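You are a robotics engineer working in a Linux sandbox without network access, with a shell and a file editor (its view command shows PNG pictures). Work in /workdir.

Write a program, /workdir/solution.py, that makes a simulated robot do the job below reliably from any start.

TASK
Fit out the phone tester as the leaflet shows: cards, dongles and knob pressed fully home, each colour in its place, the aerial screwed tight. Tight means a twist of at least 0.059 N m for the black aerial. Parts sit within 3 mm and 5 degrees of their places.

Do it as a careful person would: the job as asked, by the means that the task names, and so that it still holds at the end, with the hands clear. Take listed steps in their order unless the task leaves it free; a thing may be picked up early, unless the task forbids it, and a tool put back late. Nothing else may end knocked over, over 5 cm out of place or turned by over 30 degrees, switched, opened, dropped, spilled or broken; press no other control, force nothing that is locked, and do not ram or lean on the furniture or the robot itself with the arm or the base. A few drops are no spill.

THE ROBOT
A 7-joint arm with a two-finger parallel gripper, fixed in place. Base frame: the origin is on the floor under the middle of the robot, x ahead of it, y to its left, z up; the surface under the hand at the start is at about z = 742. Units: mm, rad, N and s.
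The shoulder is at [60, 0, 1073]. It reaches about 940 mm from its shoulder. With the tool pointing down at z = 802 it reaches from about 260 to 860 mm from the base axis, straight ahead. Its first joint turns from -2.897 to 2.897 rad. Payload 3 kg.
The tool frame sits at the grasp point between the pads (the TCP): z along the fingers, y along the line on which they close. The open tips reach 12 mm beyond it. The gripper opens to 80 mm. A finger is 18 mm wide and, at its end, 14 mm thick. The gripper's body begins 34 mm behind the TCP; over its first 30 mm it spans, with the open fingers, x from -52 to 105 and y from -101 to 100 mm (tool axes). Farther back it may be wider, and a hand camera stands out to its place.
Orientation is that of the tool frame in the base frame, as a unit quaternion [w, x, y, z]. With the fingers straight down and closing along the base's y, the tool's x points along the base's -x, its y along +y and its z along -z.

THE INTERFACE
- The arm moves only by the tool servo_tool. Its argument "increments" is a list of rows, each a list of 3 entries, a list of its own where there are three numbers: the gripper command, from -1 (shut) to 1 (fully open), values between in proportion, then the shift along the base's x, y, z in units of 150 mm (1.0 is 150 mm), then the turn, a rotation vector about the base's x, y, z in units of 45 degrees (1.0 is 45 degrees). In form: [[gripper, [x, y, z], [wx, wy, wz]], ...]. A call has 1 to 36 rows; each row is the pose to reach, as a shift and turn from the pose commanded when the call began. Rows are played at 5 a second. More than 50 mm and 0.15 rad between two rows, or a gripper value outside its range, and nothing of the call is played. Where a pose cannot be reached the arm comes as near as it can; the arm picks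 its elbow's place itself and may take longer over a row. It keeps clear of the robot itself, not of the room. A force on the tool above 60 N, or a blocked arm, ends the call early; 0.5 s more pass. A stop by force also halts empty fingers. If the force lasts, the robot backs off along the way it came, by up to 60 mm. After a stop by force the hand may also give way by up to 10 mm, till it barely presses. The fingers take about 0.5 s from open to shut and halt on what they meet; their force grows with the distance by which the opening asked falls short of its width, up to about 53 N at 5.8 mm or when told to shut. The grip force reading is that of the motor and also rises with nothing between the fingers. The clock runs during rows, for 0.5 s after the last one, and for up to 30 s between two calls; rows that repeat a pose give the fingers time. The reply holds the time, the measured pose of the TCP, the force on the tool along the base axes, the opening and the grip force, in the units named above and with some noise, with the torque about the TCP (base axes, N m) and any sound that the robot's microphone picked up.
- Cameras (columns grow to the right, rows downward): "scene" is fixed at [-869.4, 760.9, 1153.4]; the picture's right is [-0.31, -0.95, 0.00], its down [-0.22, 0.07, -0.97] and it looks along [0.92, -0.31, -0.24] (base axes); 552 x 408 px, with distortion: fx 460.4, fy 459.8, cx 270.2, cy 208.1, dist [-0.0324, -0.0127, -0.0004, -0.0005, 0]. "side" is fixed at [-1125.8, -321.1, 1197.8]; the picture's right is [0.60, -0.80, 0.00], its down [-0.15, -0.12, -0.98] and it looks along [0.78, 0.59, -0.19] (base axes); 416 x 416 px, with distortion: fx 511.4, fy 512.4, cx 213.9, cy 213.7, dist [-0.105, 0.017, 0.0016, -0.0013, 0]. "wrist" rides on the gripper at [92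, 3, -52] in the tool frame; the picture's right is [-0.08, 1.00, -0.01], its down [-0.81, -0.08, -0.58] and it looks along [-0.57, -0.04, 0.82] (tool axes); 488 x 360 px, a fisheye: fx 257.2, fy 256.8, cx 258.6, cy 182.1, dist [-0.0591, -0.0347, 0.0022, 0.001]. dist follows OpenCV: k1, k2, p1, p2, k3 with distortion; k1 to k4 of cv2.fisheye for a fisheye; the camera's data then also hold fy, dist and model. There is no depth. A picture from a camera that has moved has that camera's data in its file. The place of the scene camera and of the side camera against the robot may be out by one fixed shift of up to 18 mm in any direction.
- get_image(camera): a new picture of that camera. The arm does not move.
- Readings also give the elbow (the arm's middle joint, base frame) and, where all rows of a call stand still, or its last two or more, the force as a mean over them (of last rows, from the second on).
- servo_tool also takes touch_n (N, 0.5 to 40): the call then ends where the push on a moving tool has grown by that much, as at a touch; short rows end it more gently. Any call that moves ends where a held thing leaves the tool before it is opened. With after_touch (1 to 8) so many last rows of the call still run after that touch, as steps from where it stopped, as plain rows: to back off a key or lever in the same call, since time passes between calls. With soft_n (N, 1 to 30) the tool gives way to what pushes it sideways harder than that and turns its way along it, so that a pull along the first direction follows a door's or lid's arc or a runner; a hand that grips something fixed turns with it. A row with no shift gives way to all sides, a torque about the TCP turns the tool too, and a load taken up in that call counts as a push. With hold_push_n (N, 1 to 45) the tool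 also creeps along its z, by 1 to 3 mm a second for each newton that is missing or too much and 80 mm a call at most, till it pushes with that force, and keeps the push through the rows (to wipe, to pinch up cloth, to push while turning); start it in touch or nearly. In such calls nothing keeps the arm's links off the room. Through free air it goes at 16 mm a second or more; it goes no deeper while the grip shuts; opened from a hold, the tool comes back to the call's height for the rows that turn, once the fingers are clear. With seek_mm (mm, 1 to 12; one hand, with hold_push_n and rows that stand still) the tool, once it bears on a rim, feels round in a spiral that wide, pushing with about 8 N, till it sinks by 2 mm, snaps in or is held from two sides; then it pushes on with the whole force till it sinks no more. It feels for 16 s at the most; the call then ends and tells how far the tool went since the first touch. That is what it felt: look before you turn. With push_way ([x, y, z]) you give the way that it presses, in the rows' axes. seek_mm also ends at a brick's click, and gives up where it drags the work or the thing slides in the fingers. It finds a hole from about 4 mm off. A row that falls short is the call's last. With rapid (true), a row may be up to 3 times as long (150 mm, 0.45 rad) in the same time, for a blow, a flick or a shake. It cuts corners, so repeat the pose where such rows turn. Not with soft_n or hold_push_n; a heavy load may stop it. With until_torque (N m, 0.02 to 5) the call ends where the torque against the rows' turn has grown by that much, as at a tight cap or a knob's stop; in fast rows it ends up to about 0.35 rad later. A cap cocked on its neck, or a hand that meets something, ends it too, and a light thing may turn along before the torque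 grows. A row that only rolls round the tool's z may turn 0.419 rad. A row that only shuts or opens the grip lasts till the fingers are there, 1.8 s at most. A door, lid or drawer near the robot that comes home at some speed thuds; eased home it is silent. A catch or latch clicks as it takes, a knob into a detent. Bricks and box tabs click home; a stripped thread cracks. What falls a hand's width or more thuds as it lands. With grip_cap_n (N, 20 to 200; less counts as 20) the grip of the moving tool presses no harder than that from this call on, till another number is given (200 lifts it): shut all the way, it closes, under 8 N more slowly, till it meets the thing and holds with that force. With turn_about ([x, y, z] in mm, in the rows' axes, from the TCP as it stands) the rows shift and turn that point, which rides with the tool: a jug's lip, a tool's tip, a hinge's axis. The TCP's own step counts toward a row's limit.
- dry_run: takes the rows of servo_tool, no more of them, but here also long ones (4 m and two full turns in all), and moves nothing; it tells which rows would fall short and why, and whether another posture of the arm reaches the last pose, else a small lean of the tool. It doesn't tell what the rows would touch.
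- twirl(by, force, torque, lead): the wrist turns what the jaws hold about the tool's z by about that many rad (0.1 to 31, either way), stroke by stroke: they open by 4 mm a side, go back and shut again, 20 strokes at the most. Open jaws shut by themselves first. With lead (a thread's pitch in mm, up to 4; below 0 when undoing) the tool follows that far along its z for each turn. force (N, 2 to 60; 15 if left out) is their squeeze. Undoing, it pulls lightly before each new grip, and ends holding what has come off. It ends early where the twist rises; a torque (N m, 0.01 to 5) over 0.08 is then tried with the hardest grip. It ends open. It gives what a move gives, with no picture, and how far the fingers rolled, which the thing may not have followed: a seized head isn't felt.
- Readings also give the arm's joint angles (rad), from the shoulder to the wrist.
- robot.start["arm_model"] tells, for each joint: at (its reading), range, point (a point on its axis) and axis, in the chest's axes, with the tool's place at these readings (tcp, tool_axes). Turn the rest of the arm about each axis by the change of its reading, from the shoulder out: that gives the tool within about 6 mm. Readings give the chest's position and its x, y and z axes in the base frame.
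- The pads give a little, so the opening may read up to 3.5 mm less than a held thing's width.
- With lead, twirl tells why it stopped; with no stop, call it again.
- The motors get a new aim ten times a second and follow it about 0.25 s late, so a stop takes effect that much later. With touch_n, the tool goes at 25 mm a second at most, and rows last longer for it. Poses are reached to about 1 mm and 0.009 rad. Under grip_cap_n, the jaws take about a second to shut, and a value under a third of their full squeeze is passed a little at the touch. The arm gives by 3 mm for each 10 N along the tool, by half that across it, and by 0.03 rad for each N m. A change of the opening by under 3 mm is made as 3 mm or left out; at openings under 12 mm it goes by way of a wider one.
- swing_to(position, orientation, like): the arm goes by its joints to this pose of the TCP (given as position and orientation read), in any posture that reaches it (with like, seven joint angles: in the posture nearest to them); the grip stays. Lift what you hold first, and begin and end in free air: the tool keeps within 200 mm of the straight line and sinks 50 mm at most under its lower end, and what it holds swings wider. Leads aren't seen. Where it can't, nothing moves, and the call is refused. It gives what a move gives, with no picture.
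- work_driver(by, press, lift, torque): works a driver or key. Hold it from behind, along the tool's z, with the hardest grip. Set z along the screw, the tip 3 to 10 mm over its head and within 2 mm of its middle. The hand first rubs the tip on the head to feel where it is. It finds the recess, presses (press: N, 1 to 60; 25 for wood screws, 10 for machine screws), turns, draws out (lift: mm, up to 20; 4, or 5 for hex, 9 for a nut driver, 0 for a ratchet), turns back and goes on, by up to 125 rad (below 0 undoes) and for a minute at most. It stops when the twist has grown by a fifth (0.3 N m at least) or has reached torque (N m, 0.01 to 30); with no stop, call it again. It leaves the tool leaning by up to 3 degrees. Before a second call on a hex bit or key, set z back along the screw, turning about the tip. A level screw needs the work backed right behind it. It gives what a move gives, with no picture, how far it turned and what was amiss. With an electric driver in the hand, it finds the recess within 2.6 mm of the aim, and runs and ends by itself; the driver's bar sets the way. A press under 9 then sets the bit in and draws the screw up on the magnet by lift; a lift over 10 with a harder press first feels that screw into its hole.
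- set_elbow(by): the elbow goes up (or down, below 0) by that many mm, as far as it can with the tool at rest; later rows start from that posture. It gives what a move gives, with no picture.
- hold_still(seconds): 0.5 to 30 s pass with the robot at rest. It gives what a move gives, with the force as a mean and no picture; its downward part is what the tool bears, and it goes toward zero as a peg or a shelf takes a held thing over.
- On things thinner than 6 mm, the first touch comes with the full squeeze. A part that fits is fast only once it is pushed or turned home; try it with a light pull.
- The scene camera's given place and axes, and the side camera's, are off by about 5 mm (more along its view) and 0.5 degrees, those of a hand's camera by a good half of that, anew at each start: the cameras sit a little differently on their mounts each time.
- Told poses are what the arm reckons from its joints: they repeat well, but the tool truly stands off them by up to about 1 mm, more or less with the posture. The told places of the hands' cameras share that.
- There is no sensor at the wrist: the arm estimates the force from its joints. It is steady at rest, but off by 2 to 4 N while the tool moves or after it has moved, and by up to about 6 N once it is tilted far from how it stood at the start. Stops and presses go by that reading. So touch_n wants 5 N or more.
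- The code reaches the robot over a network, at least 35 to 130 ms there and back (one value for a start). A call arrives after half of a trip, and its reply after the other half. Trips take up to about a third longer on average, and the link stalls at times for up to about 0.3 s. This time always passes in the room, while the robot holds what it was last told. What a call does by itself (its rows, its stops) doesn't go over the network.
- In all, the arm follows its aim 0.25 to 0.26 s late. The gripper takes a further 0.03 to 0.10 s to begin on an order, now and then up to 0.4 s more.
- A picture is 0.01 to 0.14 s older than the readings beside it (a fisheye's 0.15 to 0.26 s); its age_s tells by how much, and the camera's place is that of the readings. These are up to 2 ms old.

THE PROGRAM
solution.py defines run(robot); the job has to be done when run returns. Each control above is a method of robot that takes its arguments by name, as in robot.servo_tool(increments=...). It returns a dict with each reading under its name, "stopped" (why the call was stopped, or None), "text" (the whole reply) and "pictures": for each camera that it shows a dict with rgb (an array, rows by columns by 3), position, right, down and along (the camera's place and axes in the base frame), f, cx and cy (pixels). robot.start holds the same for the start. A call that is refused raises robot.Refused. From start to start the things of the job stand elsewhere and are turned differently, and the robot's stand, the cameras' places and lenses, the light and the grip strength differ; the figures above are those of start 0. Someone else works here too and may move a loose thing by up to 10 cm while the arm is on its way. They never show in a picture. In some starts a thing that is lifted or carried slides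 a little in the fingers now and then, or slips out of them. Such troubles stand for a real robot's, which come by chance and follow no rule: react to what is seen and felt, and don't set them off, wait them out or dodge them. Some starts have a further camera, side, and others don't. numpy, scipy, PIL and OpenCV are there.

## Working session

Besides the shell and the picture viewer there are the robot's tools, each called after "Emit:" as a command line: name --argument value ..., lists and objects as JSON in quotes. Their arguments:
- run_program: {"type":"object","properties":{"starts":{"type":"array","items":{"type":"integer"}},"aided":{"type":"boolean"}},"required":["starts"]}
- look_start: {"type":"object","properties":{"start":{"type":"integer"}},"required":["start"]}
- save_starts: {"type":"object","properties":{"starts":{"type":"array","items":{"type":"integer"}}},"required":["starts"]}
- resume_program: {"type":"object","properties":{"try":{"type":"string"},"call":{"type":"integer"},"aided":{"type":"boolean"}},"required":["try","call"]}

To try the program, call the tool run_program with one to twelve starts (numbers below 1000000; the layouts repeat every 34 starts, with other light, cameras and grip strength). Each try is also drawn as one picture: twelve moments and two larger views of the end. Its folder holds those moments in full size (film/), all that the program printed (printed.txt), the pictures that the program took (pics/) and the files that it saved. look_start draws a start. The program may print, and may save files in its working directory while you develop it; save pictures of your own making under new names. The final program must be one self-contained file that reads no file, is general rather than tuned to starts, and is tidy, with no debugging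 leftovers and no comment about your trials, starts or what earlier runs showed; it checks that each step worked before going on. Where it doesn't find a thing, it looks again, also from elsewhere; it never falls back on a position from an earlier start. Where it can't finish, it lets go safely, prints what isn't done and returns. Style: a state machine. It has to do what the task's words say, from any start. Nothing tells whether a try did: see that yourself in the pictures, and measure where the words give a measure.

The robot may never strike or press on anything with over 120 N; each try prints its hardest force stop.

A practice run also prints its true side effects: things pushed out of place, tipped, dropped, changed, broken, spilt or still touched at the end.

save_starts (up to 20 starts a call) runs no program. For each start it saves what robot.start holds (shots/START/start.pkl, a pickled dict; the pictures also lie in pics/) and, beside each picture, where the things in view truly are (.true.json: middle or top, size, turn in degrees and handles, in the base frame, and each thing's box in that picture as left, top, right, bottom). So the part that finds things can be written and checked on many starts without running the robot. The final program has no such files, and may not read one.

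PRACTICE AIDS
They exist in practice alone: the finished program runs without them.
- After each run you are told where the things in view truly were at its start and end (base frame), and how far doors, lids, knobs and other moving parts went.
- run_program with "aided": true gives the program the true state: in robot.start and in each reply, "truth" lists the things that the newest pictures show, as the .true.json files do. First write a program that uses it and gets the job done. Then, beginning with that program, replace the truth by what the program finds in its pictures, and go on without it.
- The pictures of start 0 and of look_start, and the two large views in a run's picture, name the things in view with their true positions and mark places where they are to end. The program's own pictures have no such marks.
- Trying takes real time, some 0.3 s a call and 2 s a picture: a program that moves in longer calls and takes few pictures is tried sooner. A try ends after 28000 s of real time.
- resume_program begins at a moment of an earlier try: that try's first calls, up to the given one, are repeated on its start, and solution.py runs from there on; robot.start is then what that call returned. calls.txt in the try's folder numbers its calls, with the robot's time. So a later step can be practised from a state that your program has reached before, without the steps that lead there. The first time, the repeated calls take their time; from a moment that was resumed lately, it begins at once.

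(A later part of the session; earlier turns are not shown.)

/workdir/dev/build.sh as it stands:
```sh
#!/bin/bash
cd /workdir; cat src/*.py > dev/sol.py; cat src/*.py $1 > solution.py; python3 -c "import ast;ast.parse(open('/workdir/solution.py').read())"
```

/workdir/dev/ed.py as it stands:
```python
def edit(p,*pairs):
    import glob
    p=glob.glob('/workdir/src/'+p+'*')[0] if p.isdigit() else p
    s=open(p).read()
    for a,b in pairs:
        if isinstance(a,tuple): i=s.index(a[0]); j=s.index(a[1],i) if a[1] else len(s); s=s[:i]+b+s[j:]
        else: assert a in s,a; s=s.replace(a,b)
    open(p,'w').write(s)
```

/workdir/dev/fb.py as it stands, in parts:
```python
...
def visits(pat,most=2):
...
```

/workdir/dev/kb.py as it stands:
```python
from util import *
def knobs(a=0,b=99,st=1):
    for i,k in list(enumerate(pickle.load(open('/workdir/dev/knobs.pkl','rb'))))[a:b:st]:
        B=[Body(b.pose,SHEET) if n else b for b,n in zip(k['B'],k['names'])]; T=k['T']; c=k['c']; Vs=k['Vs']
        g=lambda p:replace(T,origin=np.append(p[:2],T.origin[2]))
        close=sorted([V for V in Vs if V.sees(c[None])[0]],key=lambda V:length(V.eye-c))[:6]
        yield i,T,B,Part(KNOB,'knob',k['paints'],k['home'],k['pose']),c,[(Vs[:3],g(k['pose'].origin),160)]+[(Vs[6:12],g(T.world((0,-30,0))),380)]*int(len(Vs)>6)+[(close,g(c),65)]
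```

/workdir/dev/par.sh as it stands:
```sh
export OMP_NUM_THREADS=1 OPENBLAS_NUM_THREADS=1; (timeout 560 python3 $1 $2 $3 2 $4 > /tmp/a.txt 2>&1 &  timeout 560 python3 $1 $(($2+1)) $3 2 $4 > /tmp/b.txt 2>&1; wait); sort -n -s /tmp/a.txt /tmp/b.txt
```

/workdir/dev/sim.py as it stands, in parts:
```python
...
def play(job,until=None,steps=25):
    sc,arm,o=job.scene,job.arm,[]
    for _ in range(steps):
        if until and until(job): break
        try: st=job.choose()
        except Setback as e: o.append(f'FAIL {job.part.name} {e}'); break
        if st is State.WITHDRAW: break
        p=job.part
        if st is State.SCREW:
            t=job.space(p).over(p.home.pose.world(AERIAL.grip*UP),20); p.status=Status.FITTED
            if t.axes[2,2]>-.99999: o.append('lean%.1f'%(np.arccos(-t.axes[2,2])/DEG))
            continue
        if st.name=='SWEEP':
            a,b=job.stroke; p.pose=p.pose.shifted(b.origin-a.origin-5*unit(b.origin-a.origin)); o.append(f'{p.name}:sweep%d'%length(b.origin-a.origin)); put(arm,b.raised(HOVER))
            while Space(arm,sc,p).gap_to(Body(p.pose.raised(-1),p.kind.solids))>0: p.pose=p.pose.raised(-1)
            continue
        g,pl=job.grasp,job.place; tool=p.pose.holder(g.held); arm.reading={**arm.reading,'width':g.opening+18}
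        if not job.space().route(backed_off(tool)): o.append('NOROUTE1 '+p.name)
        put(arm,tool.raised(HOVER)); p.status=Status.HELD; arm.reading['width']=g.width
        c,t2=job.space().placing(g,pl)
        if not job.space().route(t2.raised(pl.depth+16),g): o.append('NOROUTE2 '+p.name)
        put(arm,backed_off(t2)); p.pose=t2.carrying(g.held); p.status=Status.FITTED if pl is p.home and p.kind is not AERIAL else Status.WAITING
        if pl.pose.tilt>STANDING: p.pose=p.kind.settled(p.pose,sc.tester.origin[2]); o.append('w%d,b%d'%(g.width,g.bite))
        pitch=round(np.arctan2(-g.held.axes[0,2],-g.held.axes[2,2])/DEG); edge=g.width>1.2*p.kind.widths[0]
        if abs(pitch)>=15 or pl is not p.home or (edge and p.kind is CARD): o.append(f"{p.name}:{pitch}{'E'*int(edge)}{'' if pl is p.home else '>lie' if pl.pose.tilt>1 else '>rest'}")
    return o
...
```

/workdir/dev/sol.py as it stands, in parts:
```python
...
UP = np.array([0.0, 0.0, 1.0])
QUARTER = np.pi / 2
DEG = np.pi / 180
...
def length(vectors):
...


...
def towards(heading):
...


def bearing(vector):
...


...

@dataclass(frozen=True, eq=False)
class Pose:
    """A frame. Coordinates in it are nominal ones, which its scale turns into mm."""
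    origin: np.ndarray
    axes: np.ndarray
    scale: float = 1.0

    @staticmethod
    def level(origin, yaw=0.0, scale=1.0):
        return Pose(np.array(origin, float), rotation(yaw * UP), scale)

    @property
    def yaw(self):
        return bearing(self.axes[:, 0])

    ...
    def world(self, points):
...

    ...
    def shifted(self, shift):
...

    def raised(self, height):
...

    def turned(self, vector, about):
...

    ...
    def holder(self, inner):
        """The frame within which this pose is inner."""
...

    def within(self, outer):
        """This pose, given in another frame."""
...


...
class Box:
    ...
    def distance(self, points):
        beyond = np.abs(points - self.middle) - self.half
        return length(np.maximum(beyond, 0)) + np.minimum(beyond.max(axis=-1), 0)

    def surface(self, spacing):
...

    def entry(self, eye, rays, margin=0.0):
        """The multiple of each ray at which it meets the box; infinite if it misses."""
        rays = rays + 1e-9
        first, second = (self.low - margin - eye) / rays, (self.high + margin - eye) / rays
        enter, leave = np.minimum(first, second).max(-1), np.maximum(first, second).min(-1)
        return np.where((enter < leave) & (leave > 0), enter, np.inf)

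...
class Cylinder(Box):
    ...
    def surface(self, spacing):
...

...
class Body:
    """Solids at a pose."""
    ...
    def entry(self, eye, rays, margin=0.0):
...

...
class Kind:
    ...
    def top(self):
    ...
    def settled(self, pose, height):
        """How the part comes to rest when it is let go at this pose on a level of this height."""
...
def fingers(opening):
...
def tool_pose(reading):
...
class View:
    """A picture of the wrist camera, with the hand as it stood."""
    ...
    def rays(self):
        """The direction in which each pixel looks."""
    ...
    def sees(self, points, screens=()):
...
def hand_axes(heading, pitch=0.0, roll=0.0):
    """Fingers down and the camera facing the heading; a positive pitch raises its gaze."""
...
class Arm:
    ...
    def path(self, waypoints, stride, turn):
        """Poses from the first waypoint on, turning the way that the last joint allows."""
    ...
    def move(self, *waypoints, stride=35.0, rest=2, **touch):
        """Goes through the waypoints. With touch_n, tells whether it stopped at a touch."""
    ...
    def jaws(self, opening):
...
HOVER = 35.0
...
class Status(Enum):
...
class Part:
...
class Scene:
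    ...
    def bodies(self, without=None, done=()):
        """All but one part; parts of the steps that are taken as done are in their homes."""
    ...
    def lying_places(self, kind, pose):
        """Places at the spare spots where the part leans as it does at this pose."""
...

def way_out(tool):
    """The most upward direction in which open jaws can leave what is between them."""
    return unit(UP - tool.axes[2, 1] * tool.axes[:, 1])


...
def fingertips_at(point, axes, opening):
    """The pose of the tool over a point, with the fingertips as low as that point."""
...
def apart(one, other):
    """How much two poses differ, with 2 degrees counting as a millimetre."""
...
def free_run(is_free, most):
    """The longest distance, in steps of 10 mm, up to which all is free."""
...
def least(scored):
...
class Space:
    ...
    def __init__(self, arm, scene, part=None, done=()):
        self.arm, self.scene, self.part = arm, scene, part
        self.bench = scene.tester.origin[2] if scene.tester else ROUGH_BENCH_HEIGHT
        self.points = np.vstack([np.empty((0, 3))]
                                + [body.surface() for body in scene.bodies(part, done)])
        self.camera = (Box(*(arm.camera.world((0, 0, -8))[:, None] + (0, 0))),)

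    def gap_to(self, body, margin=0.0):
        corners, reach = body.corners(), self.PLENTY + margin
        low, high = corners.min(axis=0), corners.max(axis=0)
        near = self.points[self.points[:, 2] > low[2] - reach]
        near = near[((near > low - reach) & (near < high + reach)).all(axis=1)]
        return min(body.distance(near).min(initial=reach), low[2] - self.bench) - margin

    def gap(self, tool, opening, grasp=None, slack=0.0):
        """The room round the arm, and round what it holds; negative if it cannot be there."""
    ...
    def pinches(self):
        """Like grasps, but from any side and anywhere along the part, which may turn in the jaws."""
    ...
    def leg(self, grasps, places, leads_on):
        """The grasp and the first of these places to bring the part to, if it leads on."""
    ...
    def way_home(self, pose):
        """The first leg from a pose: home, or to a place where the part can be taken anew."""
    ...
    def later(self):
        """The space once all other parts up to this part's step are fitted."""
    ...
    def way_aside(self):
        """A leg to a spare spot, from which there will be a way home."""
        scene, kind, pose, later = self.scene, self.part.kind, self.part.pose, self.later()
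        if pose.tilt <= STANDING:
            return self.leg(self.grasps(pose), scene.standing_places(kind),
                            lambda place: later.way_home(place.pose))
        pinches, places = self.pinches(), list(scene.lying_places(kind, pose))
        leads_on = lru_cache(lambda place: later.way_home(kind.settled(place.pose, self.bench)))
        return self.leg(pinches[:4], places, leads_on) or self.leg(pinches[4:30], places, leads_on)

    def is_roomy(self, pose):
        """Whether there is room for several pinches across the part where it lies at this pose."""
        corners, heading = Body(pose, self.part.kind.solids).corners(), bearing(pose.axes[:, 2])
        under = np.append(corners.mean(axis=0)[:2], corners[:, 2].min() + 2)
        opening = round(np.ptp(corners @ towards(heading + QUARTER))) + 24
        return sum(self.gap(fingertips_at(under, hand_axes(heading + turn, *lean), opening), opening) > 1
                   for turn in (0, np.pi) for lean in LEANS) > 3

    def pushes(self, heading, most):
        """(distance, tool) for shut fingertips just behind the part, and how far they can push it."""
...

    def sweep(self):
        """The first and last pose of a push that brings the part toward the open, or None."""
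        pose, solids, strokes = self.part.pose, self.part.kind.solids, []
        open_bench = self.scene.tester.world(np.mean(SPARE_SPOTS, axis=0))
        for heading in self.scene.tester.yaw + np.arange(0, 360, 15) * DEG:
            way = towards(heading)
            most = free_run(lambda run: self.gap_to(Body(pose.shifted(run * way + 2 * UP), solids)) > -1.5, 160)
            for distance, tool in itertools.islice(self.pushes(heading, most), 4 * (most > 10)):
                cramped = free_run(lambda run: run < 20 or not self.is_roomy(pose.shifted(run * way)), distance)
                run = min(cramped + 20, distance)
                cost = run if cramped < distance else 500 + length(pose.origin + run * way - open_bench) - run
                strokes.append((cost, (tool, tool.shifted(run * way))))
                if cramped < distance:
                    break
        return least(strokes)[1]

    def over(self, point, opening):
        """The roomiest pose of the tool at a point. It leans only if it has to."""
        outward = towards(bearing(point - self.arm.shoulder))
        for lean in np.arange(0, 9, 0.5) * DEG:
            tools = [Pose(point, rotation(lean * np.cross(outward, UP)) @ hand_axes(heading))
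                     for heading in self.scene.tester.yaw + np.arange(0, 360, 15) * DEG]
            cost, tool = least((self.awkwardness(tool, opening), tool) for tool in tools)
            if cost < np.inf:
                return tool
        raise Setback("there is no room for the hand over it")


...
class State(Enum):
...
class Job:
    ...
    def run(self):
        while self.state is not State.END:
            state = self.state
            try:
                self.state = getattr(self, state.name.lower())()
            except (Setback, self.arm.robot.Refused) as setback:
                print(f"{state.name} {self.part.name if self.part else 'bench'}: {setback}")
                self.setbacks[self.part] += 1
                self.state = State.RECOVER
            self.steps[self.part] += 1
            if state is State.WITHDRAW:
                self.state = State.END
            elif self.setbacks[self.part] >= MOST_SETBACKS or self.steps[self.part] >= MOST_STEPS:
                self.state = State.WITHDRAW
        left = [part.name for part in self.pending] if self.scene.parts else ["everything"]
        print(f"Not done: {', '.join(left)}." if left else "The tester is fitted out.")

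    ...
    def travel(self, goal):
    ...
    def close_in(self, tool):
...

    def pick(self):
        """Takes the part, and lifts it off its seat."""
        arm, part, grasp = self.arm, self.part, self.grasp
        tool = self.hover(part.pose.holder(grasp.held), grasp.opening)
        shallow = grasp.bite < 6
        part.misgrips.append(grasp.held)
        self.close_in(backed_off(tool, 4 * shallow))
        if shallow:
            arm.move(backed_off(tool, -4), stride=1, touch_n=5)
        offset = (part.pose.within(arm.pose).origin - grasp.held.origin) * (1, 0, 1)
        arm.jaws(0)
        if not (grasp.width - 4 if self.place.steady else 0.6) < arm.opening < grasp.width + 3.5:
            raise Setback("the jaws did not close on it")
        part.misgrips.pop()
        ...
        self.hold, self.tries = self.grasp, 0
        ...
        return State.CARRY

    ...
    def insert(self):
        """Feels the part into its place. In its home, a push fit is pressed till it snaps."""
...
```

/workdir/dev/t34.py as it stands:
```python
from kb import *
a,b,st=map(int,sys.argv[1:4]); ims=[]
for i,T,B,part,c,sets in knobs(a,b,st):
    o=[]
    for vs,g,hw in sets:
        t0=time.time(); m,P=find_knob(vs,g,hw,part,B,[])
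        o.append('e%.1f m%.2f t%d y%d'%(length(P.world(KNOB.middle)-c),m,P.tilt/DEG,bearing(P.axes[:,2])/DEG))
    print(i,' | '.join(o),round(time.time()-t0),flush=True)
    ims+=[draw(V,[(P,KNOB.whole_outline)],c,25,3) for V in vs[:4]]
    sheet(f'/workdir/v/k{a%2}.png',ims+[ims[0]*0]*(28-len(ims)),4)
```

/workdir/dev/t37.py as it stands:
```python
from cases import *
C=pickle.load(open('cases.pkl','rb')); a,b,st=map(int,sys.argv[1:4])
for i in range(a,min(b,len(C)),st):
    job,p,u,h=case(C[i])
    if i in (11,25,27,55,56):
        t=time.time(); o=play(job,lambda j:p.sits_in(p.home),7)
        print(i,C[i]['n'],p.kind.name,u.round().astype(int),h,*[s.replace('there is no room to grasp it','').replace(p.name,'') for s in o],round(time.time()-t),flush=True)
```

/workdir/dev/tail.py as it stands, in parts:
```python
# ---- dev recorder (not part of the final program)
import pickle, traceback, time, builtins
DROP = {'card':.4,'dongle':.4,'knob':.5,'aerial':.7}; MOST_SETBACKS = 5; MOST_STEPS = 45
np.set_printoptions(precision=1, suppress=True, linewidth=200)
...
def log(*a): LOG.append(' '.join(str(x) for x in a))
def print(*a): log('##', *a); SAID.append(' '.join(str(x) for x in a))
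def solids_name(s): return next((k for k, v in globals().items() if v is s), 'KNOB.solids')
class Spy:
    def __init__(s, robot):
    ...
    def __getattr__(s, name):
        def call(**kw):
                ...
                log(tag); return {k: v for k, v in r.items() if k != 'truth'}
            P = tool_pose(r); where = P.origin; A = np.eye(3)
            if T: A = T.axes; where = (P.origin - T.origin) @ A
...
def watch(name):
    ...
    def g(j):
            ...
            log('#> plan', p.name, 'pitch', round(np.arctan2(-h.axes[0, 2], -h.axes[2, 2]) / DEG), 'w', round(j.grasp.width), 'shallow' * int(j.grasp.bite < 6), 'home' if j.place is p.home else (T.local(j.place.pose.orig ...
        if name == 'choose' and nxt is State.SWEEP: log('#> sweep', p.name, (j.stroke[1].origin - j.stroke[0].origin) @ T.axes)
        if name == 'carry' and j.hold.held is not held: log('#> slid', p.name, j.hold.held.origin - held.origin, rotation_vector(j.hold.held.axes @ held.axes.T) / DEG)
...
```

```bash
cd /workdir/dev; cat > /tmp/e.py <<'E'
from ed import edit
edit('10',('''        beyond = np.abs(points - self.middle) - self.half
        return length(np.maximum(beyond, 0)) + np.minimum(beyond.max(axis=-1), 0)
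''','''        beyond = np.array([np.abs(points[..., i] - self.middle[i]) - self.half[i] for i in range(3)])
        return np.linalg.norm(np.maximum(beyond, 0), axis=0) + np.minimum(beyond.max(axis=0), 0)
'''),('''        rays = rays + 1e-9
        first, second = (self.low - margin - eye) / rays, (self.high + margin - eye) / rays
        enter, leave = np.minimum(first, second).max(-1), np.maximum(first, second).min(-1)
''','''        first, second = (np.array([(side[..., i] / (rays[..., i] + 1e-9)) for i in range(3)])
                         for side in (self.low - margin - eye, self.high + margin - eye))
        enter, leave = np.minimum(first, second).max(axis=0), np.maximum(first, second).min(axis=0)
'''))
edit('60',('''        self.points = np.vstack([np.empty((0, 3))]
                                + [body.surface() for body in scene.bodies(part, done)])
''','''        self.points = np.hstack([np.empty((3, 0))]
                                + [body.surface().T for body in scene.bodies(part, done)]).copy()
'''),('''        near = self.points[self.points[:, 2] > low[2] - reach]
        near = near[((near > low - reach) & (near < high + reach)).all(axis=1)]
        return min(body.distance(near).min(initial=reach), low[2] - self.bench) - margin
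''','''        near = ((self.points > low[:, None] - reach) & (self.points < high[:, None] + reach)).all(axis=0)
        return min(body.distance(self.points.T[near]).min(initial=reach), low[2] - self.bench) - margin
'''),
(("    def is_roomy(self, pose):","    def over(self"),'''    def can_shift(self, shift):
        return self.gap_to(Body(self.part.pose.shifted(shift + 2 * UP), self.part.kind.solids)) > -1.5

    def roomy_shifts(self):
        """Shifts of the fallen part after which there would be room for several pinches across it."""
        pose, ticks = self.part.pose, range(-210, 211, 14)
        corners, heading = Body(pose, self.part.kind.solids).corners(), bearing(pose.axes[:, 2])
        under = np.append(corners.mean(axis=0)[:2], corners[:, 2].min() + 2)
        opening = round(np.ptp(corners @ towards(heading + QUARTER))) + 20
        tools = [fingertips_at(under, hand_axes(heading + turn, *lean), opening)
                 for lean in LEANS for turn in (0, np.pi)]
        shifts = filter(self.can_shift, np.array(list(itertools.product(ticks, ticks, [0]))))
        return np.reshape([shift for shift in shifts
                           if sum(self.gap(tool.shifted(shift), opening) > 1 for tool in tools) > 3], (-1, 3))

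    def strokes(self, heading, drags):
        """The longest strokes this way, for various poses of the hand."""
        pose, way = self.part.pose, towards(heading)
        points, middle = Body(pose, self.part.kind.solids).surface(3), pose.world(self.part.kind.middle)
        most = free_run(lambda run: self.can_shift(run * way), 160)
        turns = sorted(np.arange(0, 360, 15) * DEG, key=lambda turn: -np.cos(4 * turn))
        line = Pose.level((*middle[:2], points[:, 2].min()), heading)
        approach, starts = ((-UP, [(0, 0, 80), (10, 0, 80)]) if drags
                            else (way, [(-80, aside, rise) for rise in (1.2, 6.5) for aside in (0, 7, -7)]))
        for lean, turn, start in itertools.product(LEANS * (most > 10), turns, starts):
            tool = fingertips_at(line.world(start), hand_axes(heading + turn, *lean), 0)
            ahead = Body(tool, fingers(0)).entry(points, -approach).min()
            tool = tool.shifted(min(ahead - 4 * (not drags), 80) * approach)
            if ahead < 80 and all(apart(pose.holder(held), tool) > 6 for held in self.part.misgrips):
                distance = free_run(lambda run: self.gap(tool.shifted(run * way), 0) > 0.5, most)
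                if distance > 10:
                    yield Stroke(tool, way, distance, drags)

    def sweep(self):
        """The stroke that brings the fallen part nearest to where there is room, or None."""
        roomy = self.roomy_shifts()
        strokes = [replace(stroke, distance=distance)
                   for turn, drags in itertools.product(np.arange(0, 360, 15) * DEG, (False, True))
                   for stroke in itertools.islice(self.strokes(self.scene.tester.yaw + turn, drags), 12)
                   for distance in range(20, stroke.distance + 1, 10)]
        drag_cost = 200 if self.part.kind.is_round else 15 * (1 + len(self.part.misgrips))
        return least((np.sort(length(roomy - stroke.shift))[:5].sum() / 5 + 0.1 * stroke.distance
                      + stroke.drags * drag_cost, stroke) for stroke in strokes)[1]

'''),
("def way_out(tool):",'''@dataclass(frozen=True, eq=False)
class Stroke:
    """A move of the shut fingertips that pushes a fallen part along, or drags it by its top."""
    start: Pose
    way: np.ndarray
    distance: int
    drags: bool

    @property
    def shift(self):
        return self.distance * self.way


def way_out(tool):'''))
edit('70',(("    def sweep(self):","    def pick(self):"),'''    def sweep(self):
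        """Moves a part that the fingers cannot get round toward the open."""
        arm, part, stroke = self.arm, self.part, self.stroke
        part.misgrips.append(part.pose.within(stroke.start))
        arm.jaws(0)
        self.travel(stroke.start.raised(HOVER))
        self.close_in(stroke.start.raised(8 * stroke.drags))
        if not stroke.drags:
            arm.move(stroke.start.shifted(stroke.shift), stride=5, touch_n=8)
        elif arm.move(stroke.start.raised(-6), stride=1.5, touch_n=6):
            arm.move(*[arm.pose] * 4, arm.pose.shifted(stroke.shift), stride=4, hold_push_n=8, push_way=[0, 0, -1])
        part.pose, part.status = part.pose.shifted(stroke.shift), Status.LOST
        arm.move(arm.pose.shifted(HOVER * UP - 4 * stroke.way), stride=10)
        return State.FIND

'''))
edit('/workdir/dev/sim.py',("a,b=job.stroke;","a=job.stroke.start; b=a.shifted(job.stroke.shift);"),(":sweep%d'",":{\"drag\" if job.stroke.drags else \"push\"}%d'"))
edit('/workdir/dev/tail.py',("'#> sweep', p.name, (j.stroke[1].origin - j.stroke[0].origin) @","'#> ' + ('drag' if j.stroke.drags else 'push') + str(j.stroke.distance), p.name, j.stroke.shift @"))
E
python3 -c "import sys; sys.path.insert(0,'.'); exec(open('/tmp/e.py').read())"; ./build.sh dev/tail.py; bash par.sh t37.py 0 99
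```

```text
11 4 dongle [ 13 -81   5] -177 :push140 w18,b4 :91E>lie :-68E 41
25 13 aerial [ 49 -21  32] 77 :push60 w8,b2 :-107>lie :50 26
27 22 dongle [124 -51   5] -121 :push80 w55,b4 :96E>lie :-60E 21
55 19 card [-48  97   2] -13 :push80 w48,b1 :-30E>lie :-63E 33
56 19 aerial [154 -70   6] -88 :push90 :-68 24
```

```bash
cd /workdir/dev; cat > /tmp/e.py <<'E'
from ed import edit
edit('60',(("        pinches, places = self.pinches()","    def can_shift"),'''        pinches, places = self.pinches(), list(scene.lying_places(kind, pose))

        @lru_cache(None)
        def leads_on(place, yaw=0.0):
            lying = kind.settled(place.pose, self.bench)
            return later.way_home(lying.turned(yaw * UP, lying.world(kind.middle)))

        def surely_leads_on(place):
            return all(leads_on(place, yaw * DEG) for yaw in (-12, 12))

        return self.leg(pinches[:4], places, surely_leads_on) or self.leg(pinches[:30], places, leads_on)

'''))
edit('70',("except (Setback, self.arm.robot.Refused) as setback:","except Exception as setback:        # a refusal or a failed fit is a setback too"))
edit('/workdir/dev/tail.py',("def print(*a): log('##', *a);","def print(*a):\n    if sys.exc_info()[0] not in (None, Setback): log(traceback.format_exc())\n    log('##', *a);"),("import pickle,","import sys, pickle,"),
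("            P = tool_pose(r);","            if name == 'swing_to': log('#> swing', j.part.name, r['joint angles'])\n            P = tool_pose(r);"),("'knob':.5","'knob':.8"),("'card':.4,'dongle':.4","'card':.25,'dongle':.35"))
E
python3 -c "import sys; sys.path.insert(0,'.'); exec(open('/tmp/e.py').read())"; ./build.sh dev/tail.py; python3 cases.py 5 8 1
```

```text
5 1 aerial [ -56 -132    6] 146 (91, 35) 577 w11,b5 :-91E>lie :58 5
6 2 card [30 22 39] 5 (110, 2) 728 w51,b8 :-113E>lie :-55E>rest 8
7 2 dongle [128 -23   6] -15 (90, 1) 736 w22,b3 :-75E>lie :47E 4
```

Emit:
run_program --starts '[26,27,28,29,30,31,32,33,6,10]' --aided true

```text
start 26: the program ran to its end; ended at 1216 s after 641 calls; force stops 0; side effects: none; picture: runs/025_start26/film.png
truly, at the start (base frame, mm): green test card middle [254.0, 504.0, 770.0], turned -103.0 degrees; red test card middle [244.0, 462.0, 770.0], turned 77.0 degrees; black test card middle [273.0, 589.0, 770.0], turned -103.0 degrees; blue test card middle [264.0, 547.0, 770.0], turned -103.0 degrees; yellow dongle middle [604.0, 378.0, 772.0], turned 77.0 degrees; purple dongle middle [634.0, 504.0, 772.0], turned 77.0 degrees; white dongle middle [624.0, 462.0, 772.0], turned -103.0 degrees; orange dongle middle [614.0, 420.0, 772.0], turned -103.0 degrees; black aerial middle [450.0, 358.0, 784.0], turned -13.0 degrees; silver knob middle [427.0, 400.0, 751.0], turned 126.0 degrees; tester leaflet middle [587.0, 697.0, 884.0], turned 0.0 degrees
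truly, at the end (base frame, mm): green test card middle [385.0, 545.0, 792.0], turned -13.0 degrees; red test card middle [418.0, 538.0, 792.0], turned -13.0 degrees; black test card middle [451.0, 530.0, 791.0], turned -13.0 degrees; blue test card middle [484.0, 522.0, 792.0], turned -13.0 degrees; yellow dongle middle [371.0, 487.0, 792.0], turned 167.0 degrees; purple dongle middle [404.0, 479.0, 792.0], turned -13.0 degrees; white dongle middle [437.0, 472.0, 791.0], turned 167.0 degrees; orange dongle middle [470.0, 464.0, 791.0], turned 167.0 degrees; black aerial middle [524.0, 519.0, 810.0], turned -53.0 degrees; silver knob middle [509.0, 458.0, 780.0], turned -87.0 degrees; tester leaflet middle [586.0, 697.0, 884.0], turned 0.0 degrees; duster middle [785.0, 403.0, 764.0], its own corners [[819.0, 406.0, 744.0], [777.0, 490.0, 744.0], [826.0, 466.0, 764.0], [788.0, 298.0, 744.0]], 19% lying open
10 setbacks; ['knob'] ['The tester is fitted out.']

start 27: the program ran to its end; ended at 2334 s after 1234 calls; force stops 0; side effects: none; picture: runs/025_start27/film.png
truly, at the start (base frame, mm): green test card middle [84.0, 591.0, 773.0], turned -79.0 degrees; red test card middle [93.0, 544.0, 773.0], turned 101.0 degrees; black test card middle [67.0, 683.0, 773.0], turned -79.0 degrees; blue test card middle [76.0, 637.0, 773.0], turned -79.0 degrees; yellow dongle middle [439.0, 706.0, 776.0], turned 101.0 degrees; purple dongle middle [431.0, 752.0, 776.0], turned 101.0 degrees; white dongle middle [457.0, 614.0, 776.0], turned 101.0 degrees; orange dongle middle [448.0, 660.0, 776.0], turned 101.0 degrees; black aerial middle [324.0, 538.0, 789.0], turned 11.0 degrees; silver knob middle [363.0, 605.0, 752.0], turned 45.0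 degrees
truly, at the end (base frame, mm): green test card middle [181.0, 685.0, 797.0], turned 11.0 degrees; red test card middle [217.0, 692.0, 797.0], turned 11.0 degrees; black test card middle [254.0, 698.0, 797.0], turned 11.0 degrees; blue test card middle [290.0, 705.0, 797.0], turned 11.0 degrees; yellow dongle middle [193.0, 619.0, 797.0], turned -169.0 degrees; purple dongle middle [229.0, 626.0, 797.0], turned 11.0 degrees; white dongle middle [321.0, 585.0, 749.0], turned -28.0 degrees; orange dongle middle [447.0, 666.0, 777.0], turned 101.0 degrees; black aerial middle [331.0, 719.0, 817.0], turned -122.0 degrees; silver knob middle [343.0, 653.0, 783.0], turned 125.0 degrees; tester leaflet middle [232.0, 937.0, 879.0], turned 19.0 degrees; duster middle [611.0, 716.0, 765.0], its own corners [[641.0, 732.0, 745.0], [568.0, 792.0, 745.0], [622.0, 790.0, 765.0], [656.0, 621.0, 745.0]], 19% lying open
24 setbacks; ['orange dongle', 'white dongle'] ['The tester is fitted out.']

start 28: the program ran to its end; ended at 1328 s after 718 calls; force stops 0; side effects: none; picture: runs/025_start28/film.png
truly, at the start (base frame, mm): green test card middle [29.0, 586.0, 772.0], turned -84.0 degrees; red test card middle [34.0, 542.0, 772.0], turned 96.0 degrees; black test card middle [20.0, 672.0, 772.0], turned -84.0 degrees; blue test card middle [25.0, 629.0, 772.0], turned -84.0 degrees; yellow dongle middle [397.0, 625.0, 775.0], turned 96.0 degrees; orange dongle middle [392.0, 669.0, 775.0], turned 96.0 degrees; white dongle middle [402.0, 581.0, 775.0], turned 96.0 degrees; purple dongle middle [388.0, 713.0, 775.0], turned 96.0 degrees; black aerial middle [266.0, 503.0, 787.0], turned 6.0 degrees; silver knob middle [334.0,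 750.0, 752.0], turned -126.0 degrees
truly, at the end (base frame, mm): green test card middle [138.0, 669.0, 794.0], turned 6.0 degrees; red test card middle [173.0, 672.0, 795.0], turned 6.0 degrees; black test card middle [207.0, 675.0, 795.0], turned 6.0 degrees; blue test card middle [241.0, 679.0, 794.0], turned 6.0 degrees; yellow dongle middle [145.0, 607.0, 794.0], turned -173.0 degrees; orange dongle middle [179.0, 610.0, 794.0], turned -174.0 degrees; white dongle middle [213.0, 614.0, 794.0], turned -173.0 degrees; purple dongle middle [248.0, 618.0, 794.0], turned -174.0 degrees; black aerial middle [281.0, 689.0, 813.0], turned -162.0 degrees; silver knob middle [287.0, 626.0, 781.0], turned 102.0 degrees; tester leaflet middle [232.0, 943.0, 876.0], turned -9.0 degrees; duster middle [564.0, 666.0, 766.0], its own corners [[596.0, 680.0, 745.0], [527.0, 746.0, 746.0], [581.0, 739.0, 766.0], [602.0, 568.0, 745.0]], 19% lying open
7 setbacks;  ['The tester is fitted out.']

start 29: the program ran to its end; ended at 1058 s after 535 calls; force stops 0; side effects: none; picture: runs/025_start29/film.png
truly, at the start (base frame, mm): green test card middle [131.0, 679.0, 761.0], turned 90.0 degrees; red test card middle [131.0, 634.0, 761.0], turned -90.0 degrees; black test card middle [132.0, 587.0, 761.0], turned 90.0 degrees; blue test card middle [131.0, 724.0, 761.0], turned 90.0 degrees; yellow dongle middle [501.0, 635.0, 763.0], turned 90.0 degrees; purple dongle middle [501.0, 726.0, 763.0], turned 90.0 degrees; white dongle middle [502.0, 590.0, 763.0], turned 90.0 degrees; orange dongle middle [501.0, 681.0, 763.0], turned 90.0 degrees; black aerial middle [357.0, 537.0, 776.0], turned 0.0 degrees; silver knob middle [248.0, 549.0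, 740.0], turned -45.0 degrees
truly, at the end (base frame, mm): green test card middle [246.0, 706.0, 784.0], turned 0.0 degrees; red test card middle [282.0, 707.0, 784.0], turned 0.0 degrees; black test card middle [133.0, 588.0, 765.0], turned 91.0 degrees; blue test card middle [353.0, 707.0, 785.0], turned 0.0 degrees; yellow dongle middle [247.0, 644.0, 784.0], turned 0.0 degrees; purple dongle middle [282.0, 644.0, 783.0], turned -180.0 degrees; white dongle middle [317.0, 644.0, 783.0], turned 0.0 degrees; orange dongle middle [353.0, 644.0, 783.0], turned -180.0 degrees; black aerial middle [394.0, 713.0, 803.0], turned 108.0 degrees; silver knob middle [394.0, 648.0, 770.0], turned -102.0 degrees; tester leaflet middle [377.0, 909.0, 875.0], turned 2.0 degrees; duster middle [672.0, 660.0, 754.0], its own corners [[704.0, 671.0, 733.0], [643.0, 743.0, 734.0], [696.0, 731.0, 754.0], [699.0, 559.0, 733.0]], 19% lying open
9 setbacks; ['black card'] ['The tester is fitted out.']

start 30: the program ran to its end; ended at 1485 s after 751 calls; force stops 0; side effects: none; picture: runs/025_start30/film.png
truly, at the start (base frame, mm): green test card middle [54.0, 633.0, 770.0], turned -129.0 degrees; red test card middle [83.0, 669.0, 770.0], turned 51.0 degrees; black test card middle [114.0, 707.0, 770.0], turned -129.0 degrees; blue test card middle [23.0, 595.0, 770.0], turned -129.0 degrees; yellow dongle middle [401.0, 473.0, 773.0], turned -129.0 degrees; orange dongle middle [340.0, 399.0, 773.0], turned -129.0 degrees; white dongle middle [310.0, 362.0, 773.0], turned 51.0 degrees; purple dongle middle [371.0, 436.0, 773.0], turned 51.0 degrees; black aerial middle [167.0, 416.0, 786.0], turned -39.0 degrees; silver knob middle [401.0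, 290.0, 748.0], turned 145.0 degrees
truly, at the end (base frame, mm): green test card middle [187.0, 621.0, 794.0], turned -39.0 degrees; red test card middle [216.0, 597.0, 794.0], turned -39.0 degrees; black test card middle [245.0, 574.0, 794.0], turned -39.0 degrees; blue test card middle [274.0, 550.0, 794.0], turned -39.0 degrees; yellow dongle middle [145.0, 569.0, 794.0], turned -39.0 degrees; orange dongle middle [174.0, 545.0, 794.0], turned -40.0 degrees; white dongle middle [203.0, 522.0, 795.0], turned -39.0 degrees; purple dongle middle [232.0, 498.0, 795.0], turned -40.0 degrees; black aerial middle [312.0, 527.0, 814.0], turned 156.0 degrees; silver knob middle [269.0, 473.0, 780.0], turned 157.0 degrees; tester leaflet middle [406.0, 692.0, 882.0], turned -51.0 degrees; duster middle [488.0, 310.0, 759.0], its own corners [[520.0, 298.0, 741.0], [519.0, 393.0, 741.0], [552.0, 349.0, 760.0], [445.0, 215.0, 741.0]], 19% lying open
8 setbacks;  ['The tester is fitted out.']

start 31: the program ran to its end; ended at 1544 s after 796 calls; force stops 1, the hardest at 60 N; side effects: none; picture: runs/025_start31/film.png
truly, at the start (base frame, mm): green test card middle [573.0, 453.0, 767.0], turned 52.0 degrees; red test card middle [515.0, 380.0, 767.0], turned 52.0 degrees; black test card middle [602.0, 489.0, 767.0], turned -128.0 degrees; blue test card middle [545.0, 417.0, 767.0], turned 52.0 degrees; yellow dongle middle [892.0, 259.0, 770.0], turned -128.0 degrees; purple dongle middle [834.0, 186.0, 770.0], turned -128.0 degrees; white dongle middle [805.0, 149.0, 770.0], turned 52.0 degrees; orange dongle middle [863.0, 223.0, 770.0], turned 52.0 degrees; black aerial middle [660.0, 201.0, 783.0], turned -38.0 degrees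; silver knob middle [438.0, 392.0, 746.0], turned 26.0 degrees
truly, at the end (base frame, mm): green test card middle [679.0, 404.0, 792.0], turned -38.0 degrees; red test card middle [707.0, 381.0, 791.0], turned -38.0 degrees; black test card middle [735.0, 359.0, 791.0], turned -38.0 degrees; blue test card middle [765.0, 336.0, 790.0], turned -38.0 degrees; yellow dongle middle [638.0, 353.0, 790.0], turned -38.0 degrees; purple dongle middle [667.0, 331.0, 790.0], turned 141.0 degrees; white dongle middle [695.0, 307.0, 790.0], turned -38.0 degrees; orange dongle middle [724.0, 285.0, 790.0], turned -39.0 degrees; black aerial middle [802.0, 314.0, 810.0], turned 130.0 degrees; silver knob middle [760.0, 261.0, 778.0], turned 134.0 degrees; tester leaflet middle [952.0, 501.0, 879.0], turned -43.0 degrees; duster middle [982.0, 99.0, 759.0], its own corners [[1015.0, 87.0, 739.0], [1012.0, 182.0, 739.0], [1046.0, 139.0, 759.0], [940.0, 3.0, 739.0]], 19% lying open
11 setbacks; ['knob'] ['The tester is fitted out.']

start 32: the program ran to its end; ended at 944 s after 538 calls; force stops 0; side effects: none; picture: runs/025_start32/film.png
truly, at the start (base frame, mm): green test card middle [305.0, 561.0, 762.0], turned 77.0 degrees; red test card middle [315.0, 605.0, 762.0], turned 77.0 degrees; black test card middle [284.0, 473.0, 762.0], turned -103.0 degrees; blue test card middle [295.0, 518.0, 762.0], turned 77.0 degrees; yellow dongle middle [654.0, 431.0, 765.0], turned 77.0 degrees; orange dongle middle [665.0, 475.0, 765.0], turned 77.0 degrees; white dongle middle [644.0, 387.0, 765.0], turned 77.0 degrees; purple dongle middle [675.0, 519.0, 765.0], turned 77.0 degrees; black aerial middle [481.0, 372.0, 777.0], turned -21.0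 degrees; silver knob middle [380.0, 382.0, 742.0], turned -83.0 degrees
truly, at the end (base frame, mm): green test card middle [423.0, 561.0, 785.0], turned -13.0 degrees; red test card middle [457.0, 553.0, 785.0], turned -13.0 degrees; black test card middle [492.0, 544.0, 785.0], turned -13.0 degrees; blue test card middle [527.0, 536.0, 785.0], turned -13.0 degrees; yellow dongle middle [409.0, 501.0, 785.0], turned -14.0 degrees; orange dongle middle [443.0, 492.0, 785.0], turned -13.0 degrees; white dongle middle [477.0, 483.0, 784.0], turned -14.0 degrees; purple dongle middle [512.0, 475.0, 785.0], turned 167.0 degrees; black aerial middle [568.0, 532.0, 804.0], turned -136.0 degrees; silver knob middle [553.0, 469.0, 772.0], turned -23.0 degrees; tester leaflet middle [548.0, 770.0, 872.0], turned -16.0 degrees; duster middle [825.0, 415.0, 755.0], its own corners [[860.0, 417.0, 735.0], [818.0, 502.0, 735.0], [866.0, 477.0, 755.0], [828.0, 310.0, 735.0]], 19% lying open
4 setbacks;  ['The tester is fitted out.']

start 33: the program ran to its end; ended at 1019 s after 532 calls; force stops 1, the hardest at 60 N; side effects: none; picture: runs/025_start33/film.png
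truly, at the start (base frame, mm): green test card middle [220.0, 659.0, 767.0], turned 89.0 degrees; red test card middle [218.0, 527.0, 767.0], turned 89.0 degrees; black test card middle [219.0, 615.0, 767.0], turned -91.0 degrees; blue test card middle [218.0, 571.0, 767.0], turned 89.0 degrees; yellow dongle middle [588.0, 566.0, 770.0], turned 89.0 degrees; purple dongle middle [589.0, 610.0, 770.0], turned -91.0 degrees; white dongle middle [588.0, 522.0, 770.0], turned 89.0 degrees; orange dongle middle [589.0, 654.0, 770.0], turned -91.0 degrees; black aerial middle [442.0, 470.0, 782.0], turned -1.0 degrees; silver knob middle [333.0, 492.0, 748.0], turned 162.0 degrees
truly, at the end (base frame, mm): green test card middle [337.0, 640.0, 790.0], turned -1.0 degrees; red test card middle [371.0, 640.0, 789.0], turned -1.0 degrees; black test card middle [406.0, 639.0, 789.0], turned -1.0 degrees; blue test card middle [440.0, 639.0, 789.0], turned -1.0 degrees; yellow dongle middle [336.0, 578.0, 790.0], turned -1.0 degrees; purple dongle middle [370.0, 578.0, 789.0], turned 0.0 degrees; white dongle middle [404.0, 577.0, 790.0], turned 0.0 degrees; orange dongle middle [439.0, 578.0, 789.0], turned -1.0 degrees; black aerial middle [480.0, 644.0, 808.0], turned -123.0 degrees; silver knob middle [479.0, 580.0, 777.0], turned -123.0 degrees; tester leaflet middle [534.0, 879.0, 873.0], turned -17.0 degrees; duster middle [759.0, 586.0, 761.0], its own corners [[792.0, 596.0, 741.0], [732.0, 670.0, 741.0], [785.0, 656.0, 761.0], [784.0, 484.0, 741.0]], 19% lying open
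6 setbacks;  ['The tester is fitted out.']

start 6: the program ran to its end; ended at 952 s after 509 calls; force stops 0; side effects: none; picture: runs/025_start6/film.png
truly, at the start (base frame, mm): green test card middle [26.0, 646.0, 774.0], turned -87.0 degrees; red test card middle [28.0, 599.0, 774.0], turned 93.0 degrees; black test card middle [24.0, 692.0, 774.0], turned 93.0 degrees; blue test card middle [22.0, 740.0, 774.0], turned 93.0 degrees; yellow dongle middle [396.0, 662.0, 777.0], turned 93.0 degrees; orange dongle middle [394.0, 709.0, 777.0], turned 93.0 degrees; white dongle middle [398.0, 615.0, 777.0], turned 93.0 degrees; purple dongle middle [392.0, 756.0, 777.0], turned 93.0 degrees; black aerial middle [252.0, 568.0, 790.0], turned 4.0 degrees; silver knob middle [377.0, 568.0, 753.0], turned 106.0 degrees
truly, at the end (base frame, mm): green test card middle [136.0, 725.0, 798.0], turned 3.0 degrees; red test card middle [172.0, 727.0, 798.0], turned 3.0 degrees; black test card middle [209.0, 728.0, 798.0], turned 3.0 degrees; blue test card middle [245.0, 730.0, 798.0], turned 3.0 degrees; yellow dongle middle [138.0, 660.0, 798.0], turned 3.0 degrees; orange dongle middle [175.0, 661.0, 798.0], turned 3.0 degrees; white dongle middle [212.0, 664.0, 798.0], turned 3.0 degrees; purple dongle middle [249.0, 665.0, 798.0], turned -178.0 degrees; black aerial middle [288.0, 738.0, 818.0], turned -60.0 degrees; silver knob middle [291.0, 671.0, 784.0], turned -33.0 degrees; tester leaflet middle [230.0, 950.0, 870.0], turned 18.0 degrees; duster middle [565.0, 694.0, 766.0], its own corners [[597.0, 706.0, 746.0], [533.0, 776.0, 747.0], [587.0, 766.0, 766.0], [597.0, 594.0, 746.0]], 19% lying open
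5 setbacks;  ['The tester is fitted out.']

start 10: the program ran to its end; ended at 1042 s after 528 calls; force stops 0; side effects: none; picture: runs/025_start10/film.png
truly, at the start (base frame, mm): green test card middle [451.0, 504.0, 774.0], turned 56.0 degrees; red test card middle [427.0, 467.0, 774.0], turned -124.0 degrees; black test card middle [476.0, 541.0, 774.0], turned -124.0 degrees; blue test card middle [401.0, 429.0, 774.0], turned -124.0 degrees; yellow dongle middle [783.0, 335.0, 777.0], turned -124.0 degrees; purple dongle middle [709.0, 224.0, 777.0], turned -124.0 degrees; white dongle middle [734.0, 261.0, 777.0], turned 56.0 degrees; orange dongle middle [759.0, 298.0, 777.0], turned 56.0 degrees; black aerial middle [567.0, 258.0, 789.0], turned -36.0 degrees; silver knob middle [773.0, 378.0, 754.0], turned -134.0 degrees
truly, at the end (base frame, mm): green test card middle [563.0, 462.0, 796.0], turned -34.0 degrees; red test card middle [592.0, 442.0, 796.0], turned -34.0 degrees; black test card middle [620.0, 423.0, 796.0], turned -34.0 degrees; blue test card middle [650.0, 403.0, 797.0], turned -34.0 degrees; yellow dongle middle [528.0, 411.0, 796.0], turned 146.0 degrees; purple dongle middle [557.0, 390.0, 797.0], turned 146.0 degrees; white dongle middle [586.0, 371.0, 796.0], turned -33.0 degrees; orange dongle middle [615.0, 351.0, 796.0], turned -33.0 degrees; black aerial middle [687.0, 385.0, 815.0], turned -31.0 degrees; silver knob middle [651.0, 332.0, 783.0], turned 30.0 degrees; tester leaflet middle [836.0, 544.0, 879.0], turned -35.0 degrees; duster middle [888.0, 185.0, 767.0], its own corners [[921.0, 176.0, 747.0], [911.0, 270.0, 748.0], [948.0, 230.0, 767.0], [854.0, 86.0, 747.0]], 19% lying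 open
7 setbacks;  ['The tester is fitted out.']
```

```bash
cd /workdir; python3 dev/story.py '025*'
```

```text
025_start6
   yellow d p0w9 DROP @84,-94,8t90(ERR4 s0.71) p-75w8s>lie PI:nogrip @103,-124,4t90 p-75w18s
   purple d p10w18 DROP @124,64,4t90 p-105w43s>lie @102,-125,4t90 p-60w18s
   knob p0w22 DROP @27,-90,10t93(ERR2 s0.89) p138w23s>lie @-105,-118,9t93 p-60w22 slid
   aerial p0w9 DROP @46,-41,32t92 p-48w9s
025_start10
   red card p0w7 DROP @-47,-6,38t85 p-48w39s
   knob p10w21 DROP @147,59,10t93 p-95w25>lie FI:notfound @105,-120,10t93 p-65w21s slid FI:notfound @74,-29,39t2
   aerial p0w8 DROP @45,-139,43t0 p0w8 IN:notin*
025_start26
   black ca p0w7 DROP
   yellow d p0w8 DROP @166,-96,4t90(ERR12 s0.76) p75w16s>lie PI:nogrip @86,-91,4t90 p90w48s>lie @98,-120,4t90 p-68w17s
   orange d p0w8 DROP @139,-41,25t0 p0w8
   knob p0w20 DROP @137,122,10t93(ERR2 s0.88) p-79w24s>lie @104,-122,11t93 p-60w20s slid FI:notfound* @-22,148,8t180(ERR193 s0.62) CH:noroom
025_start27
   red card p0w7 DROP @-259,-83,2t86 p100w56s>lie @-28,-170,2t86 p86w41s>lie @-40,-119,2t86 p40w41s CA:slip swing @-15,-109,2t86 p-58w41s>rest PI:nogrip swing @-27,-161,2t86 p-58w41s>rest slid p0w7 slid
   green ca p0w7 DROP @-67,120,2t86 drag90 @-153,97,2t86 p100w56s>lie CA:slip @-43,-103,2t86 p-58w41s PI:slip @-36,-101,2t86 p-71w44s>lie @-41,-113,2t86 p-65w41s slid
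   yellow d p-5w9 DROP @45,-28,35t90(ERR3 s0.67) p-90w45s>lie @-45,-170,4t90 p-68w18s CA:slip @-28,-143,9t90 p90w50>lie @-38,-118,9t90 p40w9s
   purple d p-25w9 IN:notin
   white do p0w9 DROP @-133,174,60t90(ERR336 s0.72) CH:noroom FI:notfound* @-134,177,66t90(ERR340 s0.65) CH:noroom
   orange d p0w9 PI:slip FI:notfound*
   knob p0w22 PI:met @84,-79,8t0 p0w22 PI:met @84,-79,8t0 p10w22
   aerial p0w9 DROP @53,-53,64t0 p0w9
025_start28
   green ca p0w7 DROP @-197,-43,34t57 p18w7
   yellow d p0w9 DROP @245,-62,4t90 p90w46s>lie @-35,-119,4t90 p48w17s>rest p0w9 swing
   knob p5w21 DROP @47,-89,11t93 p86w25s>lie @104,-118,10t93 p40w21 PI:nogrip swing @46,-95,11t93 p-79w23s>lie @106,-120,11t93 p40w21
   aerial p0w8 DROP @-84,-131,6t92 p-107w8s>lie @-46,-114,6t92 p-65w8s IN:notin CA:slip @73,36,72t0
025_start29
   black ca p0w7 DROP FI:notfound*
   yellow d p0w9 IN:notin slid
   white do p0w9 DROP @183,-89,30t0 p0w9
   knob p0w21 DROP @-18,-87,7t0 p0w21
025_start30
   blue car p0w7 DROP @-137,-108,16t121 p-122w48>lie @-37,-114,2t86 p35w42s>rest IN:the arm fell short IN:the arm fell short IN:the arm fell short @-92,-156,2t86 p-63w42s
   black ca p0w7 DROP @-128,44,2t86 push80 @-128,46,2t86 push70 @-128,47,2t86 push70 @-109,101,2t86 p-86w48s>lie @-39,-113,2t86 p-78w42s CA:slip @-5,12,38t112 p-112w41s>lie @-37,-118,2t86 p40w42s>rest p0w7
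   orange d p0w9 DROP @202,-4,4t90(ERR11 s1.04) p-75w19s @-40,-33,41t90 p-65w19s
   knob p0w22 DROP @139,-13,8t0 p0w22
025_start31
   bench IN:the knob was not found IN:the knob was not found
   blue car p0w7 DROP @-118,-83,2t86 p-112w62s>lie PI:the arm was stopped in row 1: the force  @-110,-131,2t86 p86w41s>lie @-39,-117,2t86 p38w41s>rest p0w7
   knob p0w22 DROP @50,34,36t92 p97w21s>lie @-43,-123,10t93 p180w18>lie @-43,-119,10t93 p-60w22s slid FI:notfound* FI:noway
   aerial p-5w9 DROP @34,-136,42t0(ERR2 s1.22) p-5w9
025_start32
   red card p0w7 DROP @-127,60,3t86 p45w56s>lie @-106,-121,2t86 p-75w40s swing @-40,29,52t2
   yellow d p0w9 DROP @181,-43,30t1 p0w9
   knob p0w21 DROP @-80,-162,7t0 p0w21
   aerial p0w8 DROP @54,-29,64t0 p0w8
025_start33
   blue car p0w7 DROP @31,-1,35t98 p-132w54>lie @-42,-158,2t86 p-105w53s>lie PI:the arm was stopped in row 1: the force  @-21,-152,2t86 p-58w38s
   purple d p5w17 DROP @29,-3,34t90 p90w47s>lie @101,-114,9t90 p38w9
   white do p0w9 DROP @139,-125,8t90 p43w9
   orange d p20w17 DROP @187,48,30t1 p20w17
   knob p0w21 DROP @-58,-108,7t0 p0w21
```

```bash
cd /workdir/dev
cat > fcol.py <<'E'
# stores FIND visits as small pickles in fv/
from fb import *
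os.makedirs('fv',exist_ok=True)
for R,Vs,part,seats,c,t in visits(sys.argv[1],1):
    B=[(b.pose,next((k for k,v in vars(sys.modules['sol']).items() if v is b.solids),'KNOB.solids')) for b in Vs[0].bodies]
    vs=[]
    for V in Vs:
        W=View.__new__(View); W.__dict__={k:getattr(V,k) for k in ('told','tool','mount','focal','centre','lens','hand')}; W.rgb=V.rgb.astype(np.uint8); W.field=V.field.astype(np.uint8); vs.append(W)
    pickle.dump((R.tester,vs,B,(part.kind.name,part.name,part.paints,part.home,part.pose),seats,c,t),open(f"fv/{R.name.replace('start','')}_{Vs[0].n}_{part.name.replace(' ','-')}.pkl",'wb'))
E
cat > fv.py <<'E'
from util import *
def load(pat,a=0,b=999,st=1):
    for f in sorted(x for p in pat.split(',') for x in glob.glob(f'/workdir/dev/fv/{p}.pkl'))[a:b:st]:
        T,Vs,B,p,seats,c,t=pickle.load(open(f,'rb'))
        for V in Vs: V.rgb=V.rgb.astype(np.float32); V.field=V.field.astype(np.float32)
        class C: pass
        C.name,C.T,C.Vs,C.B,C.seats,C.c,C.t=os.path.basename(f)[:-4],T,Vs,[Body(q,eval(n)) for q,n in B],seats,c,t
        C.part=Part(eval(p[0].upper()),*p[1:]); C.kind=C.part.kind; C.g=lambda p:replace(T,origin=np.append(p[:2],T.origin[2]))
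        C.close=sorted([V for V in Vs if V.sees(c[None])[0]],key=lambda V:length(V.eye-c))[:6]; C.err=lambda P:length(P.world(C.kind.top/2*UP)-c)
        yield C
E
python3 fcol.py '02[0145]*'; ls fv | wc -l; rm knobs.pkl; ls fv | grep "^025_\(27\|29\|26\|30\|31\|6\|10\)_" | grep -v "green\|red\|blue\|aerial\|purple" | tr '\n' ' '
```

```text
180
025_10_252_knob.pkl 025_10_286_knob.pkl 025_10_371_knob.pkl 025_26_131_yellow-dongle.pkl 025_26_162_yellow-dongle.pkl 025_26_196_yellow-dongle.pkl 025_26_288_orange-dongle.pkl 025_26_338_knob.pkl 025_26_402_knob.pkl 025_26_444_knob.pkl 025_27_1103_knob.pkl 025_27_485_yellow-dongle.pkl 025_27_548_yellow-dongle.pkl 025_27_583_yellow-dongle.pkl 025_27_618_yellow-dongle.pkl 025_27_711_white-dongle.pkl 025_27_769_orange-dongle.pkl 025_29_368_white-dongle.pkl 025_29_453_knob.pkl 025_29_68_black-card.pkl 025_30_189_black-card.pkl 025_30_216_black-card.pkl 025_30_271_black-card.pkl 025_30_306_black-card.pkl 025_30_340_black-card.pkl 025_30_503_orange-dongle.pkl 025_30_553_orange-dongle.pkl 025_30_672_knob.pkl 025_31_421_knob.pkl 025_31_455_knob.pkl 025_31_541_knob.pkl 025_6_118_yellow-dongle.pkl 025_6_150_yellow-dongle.pkl 025_6_359_knob.pkl 025_6_394_knob.pkl 
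```

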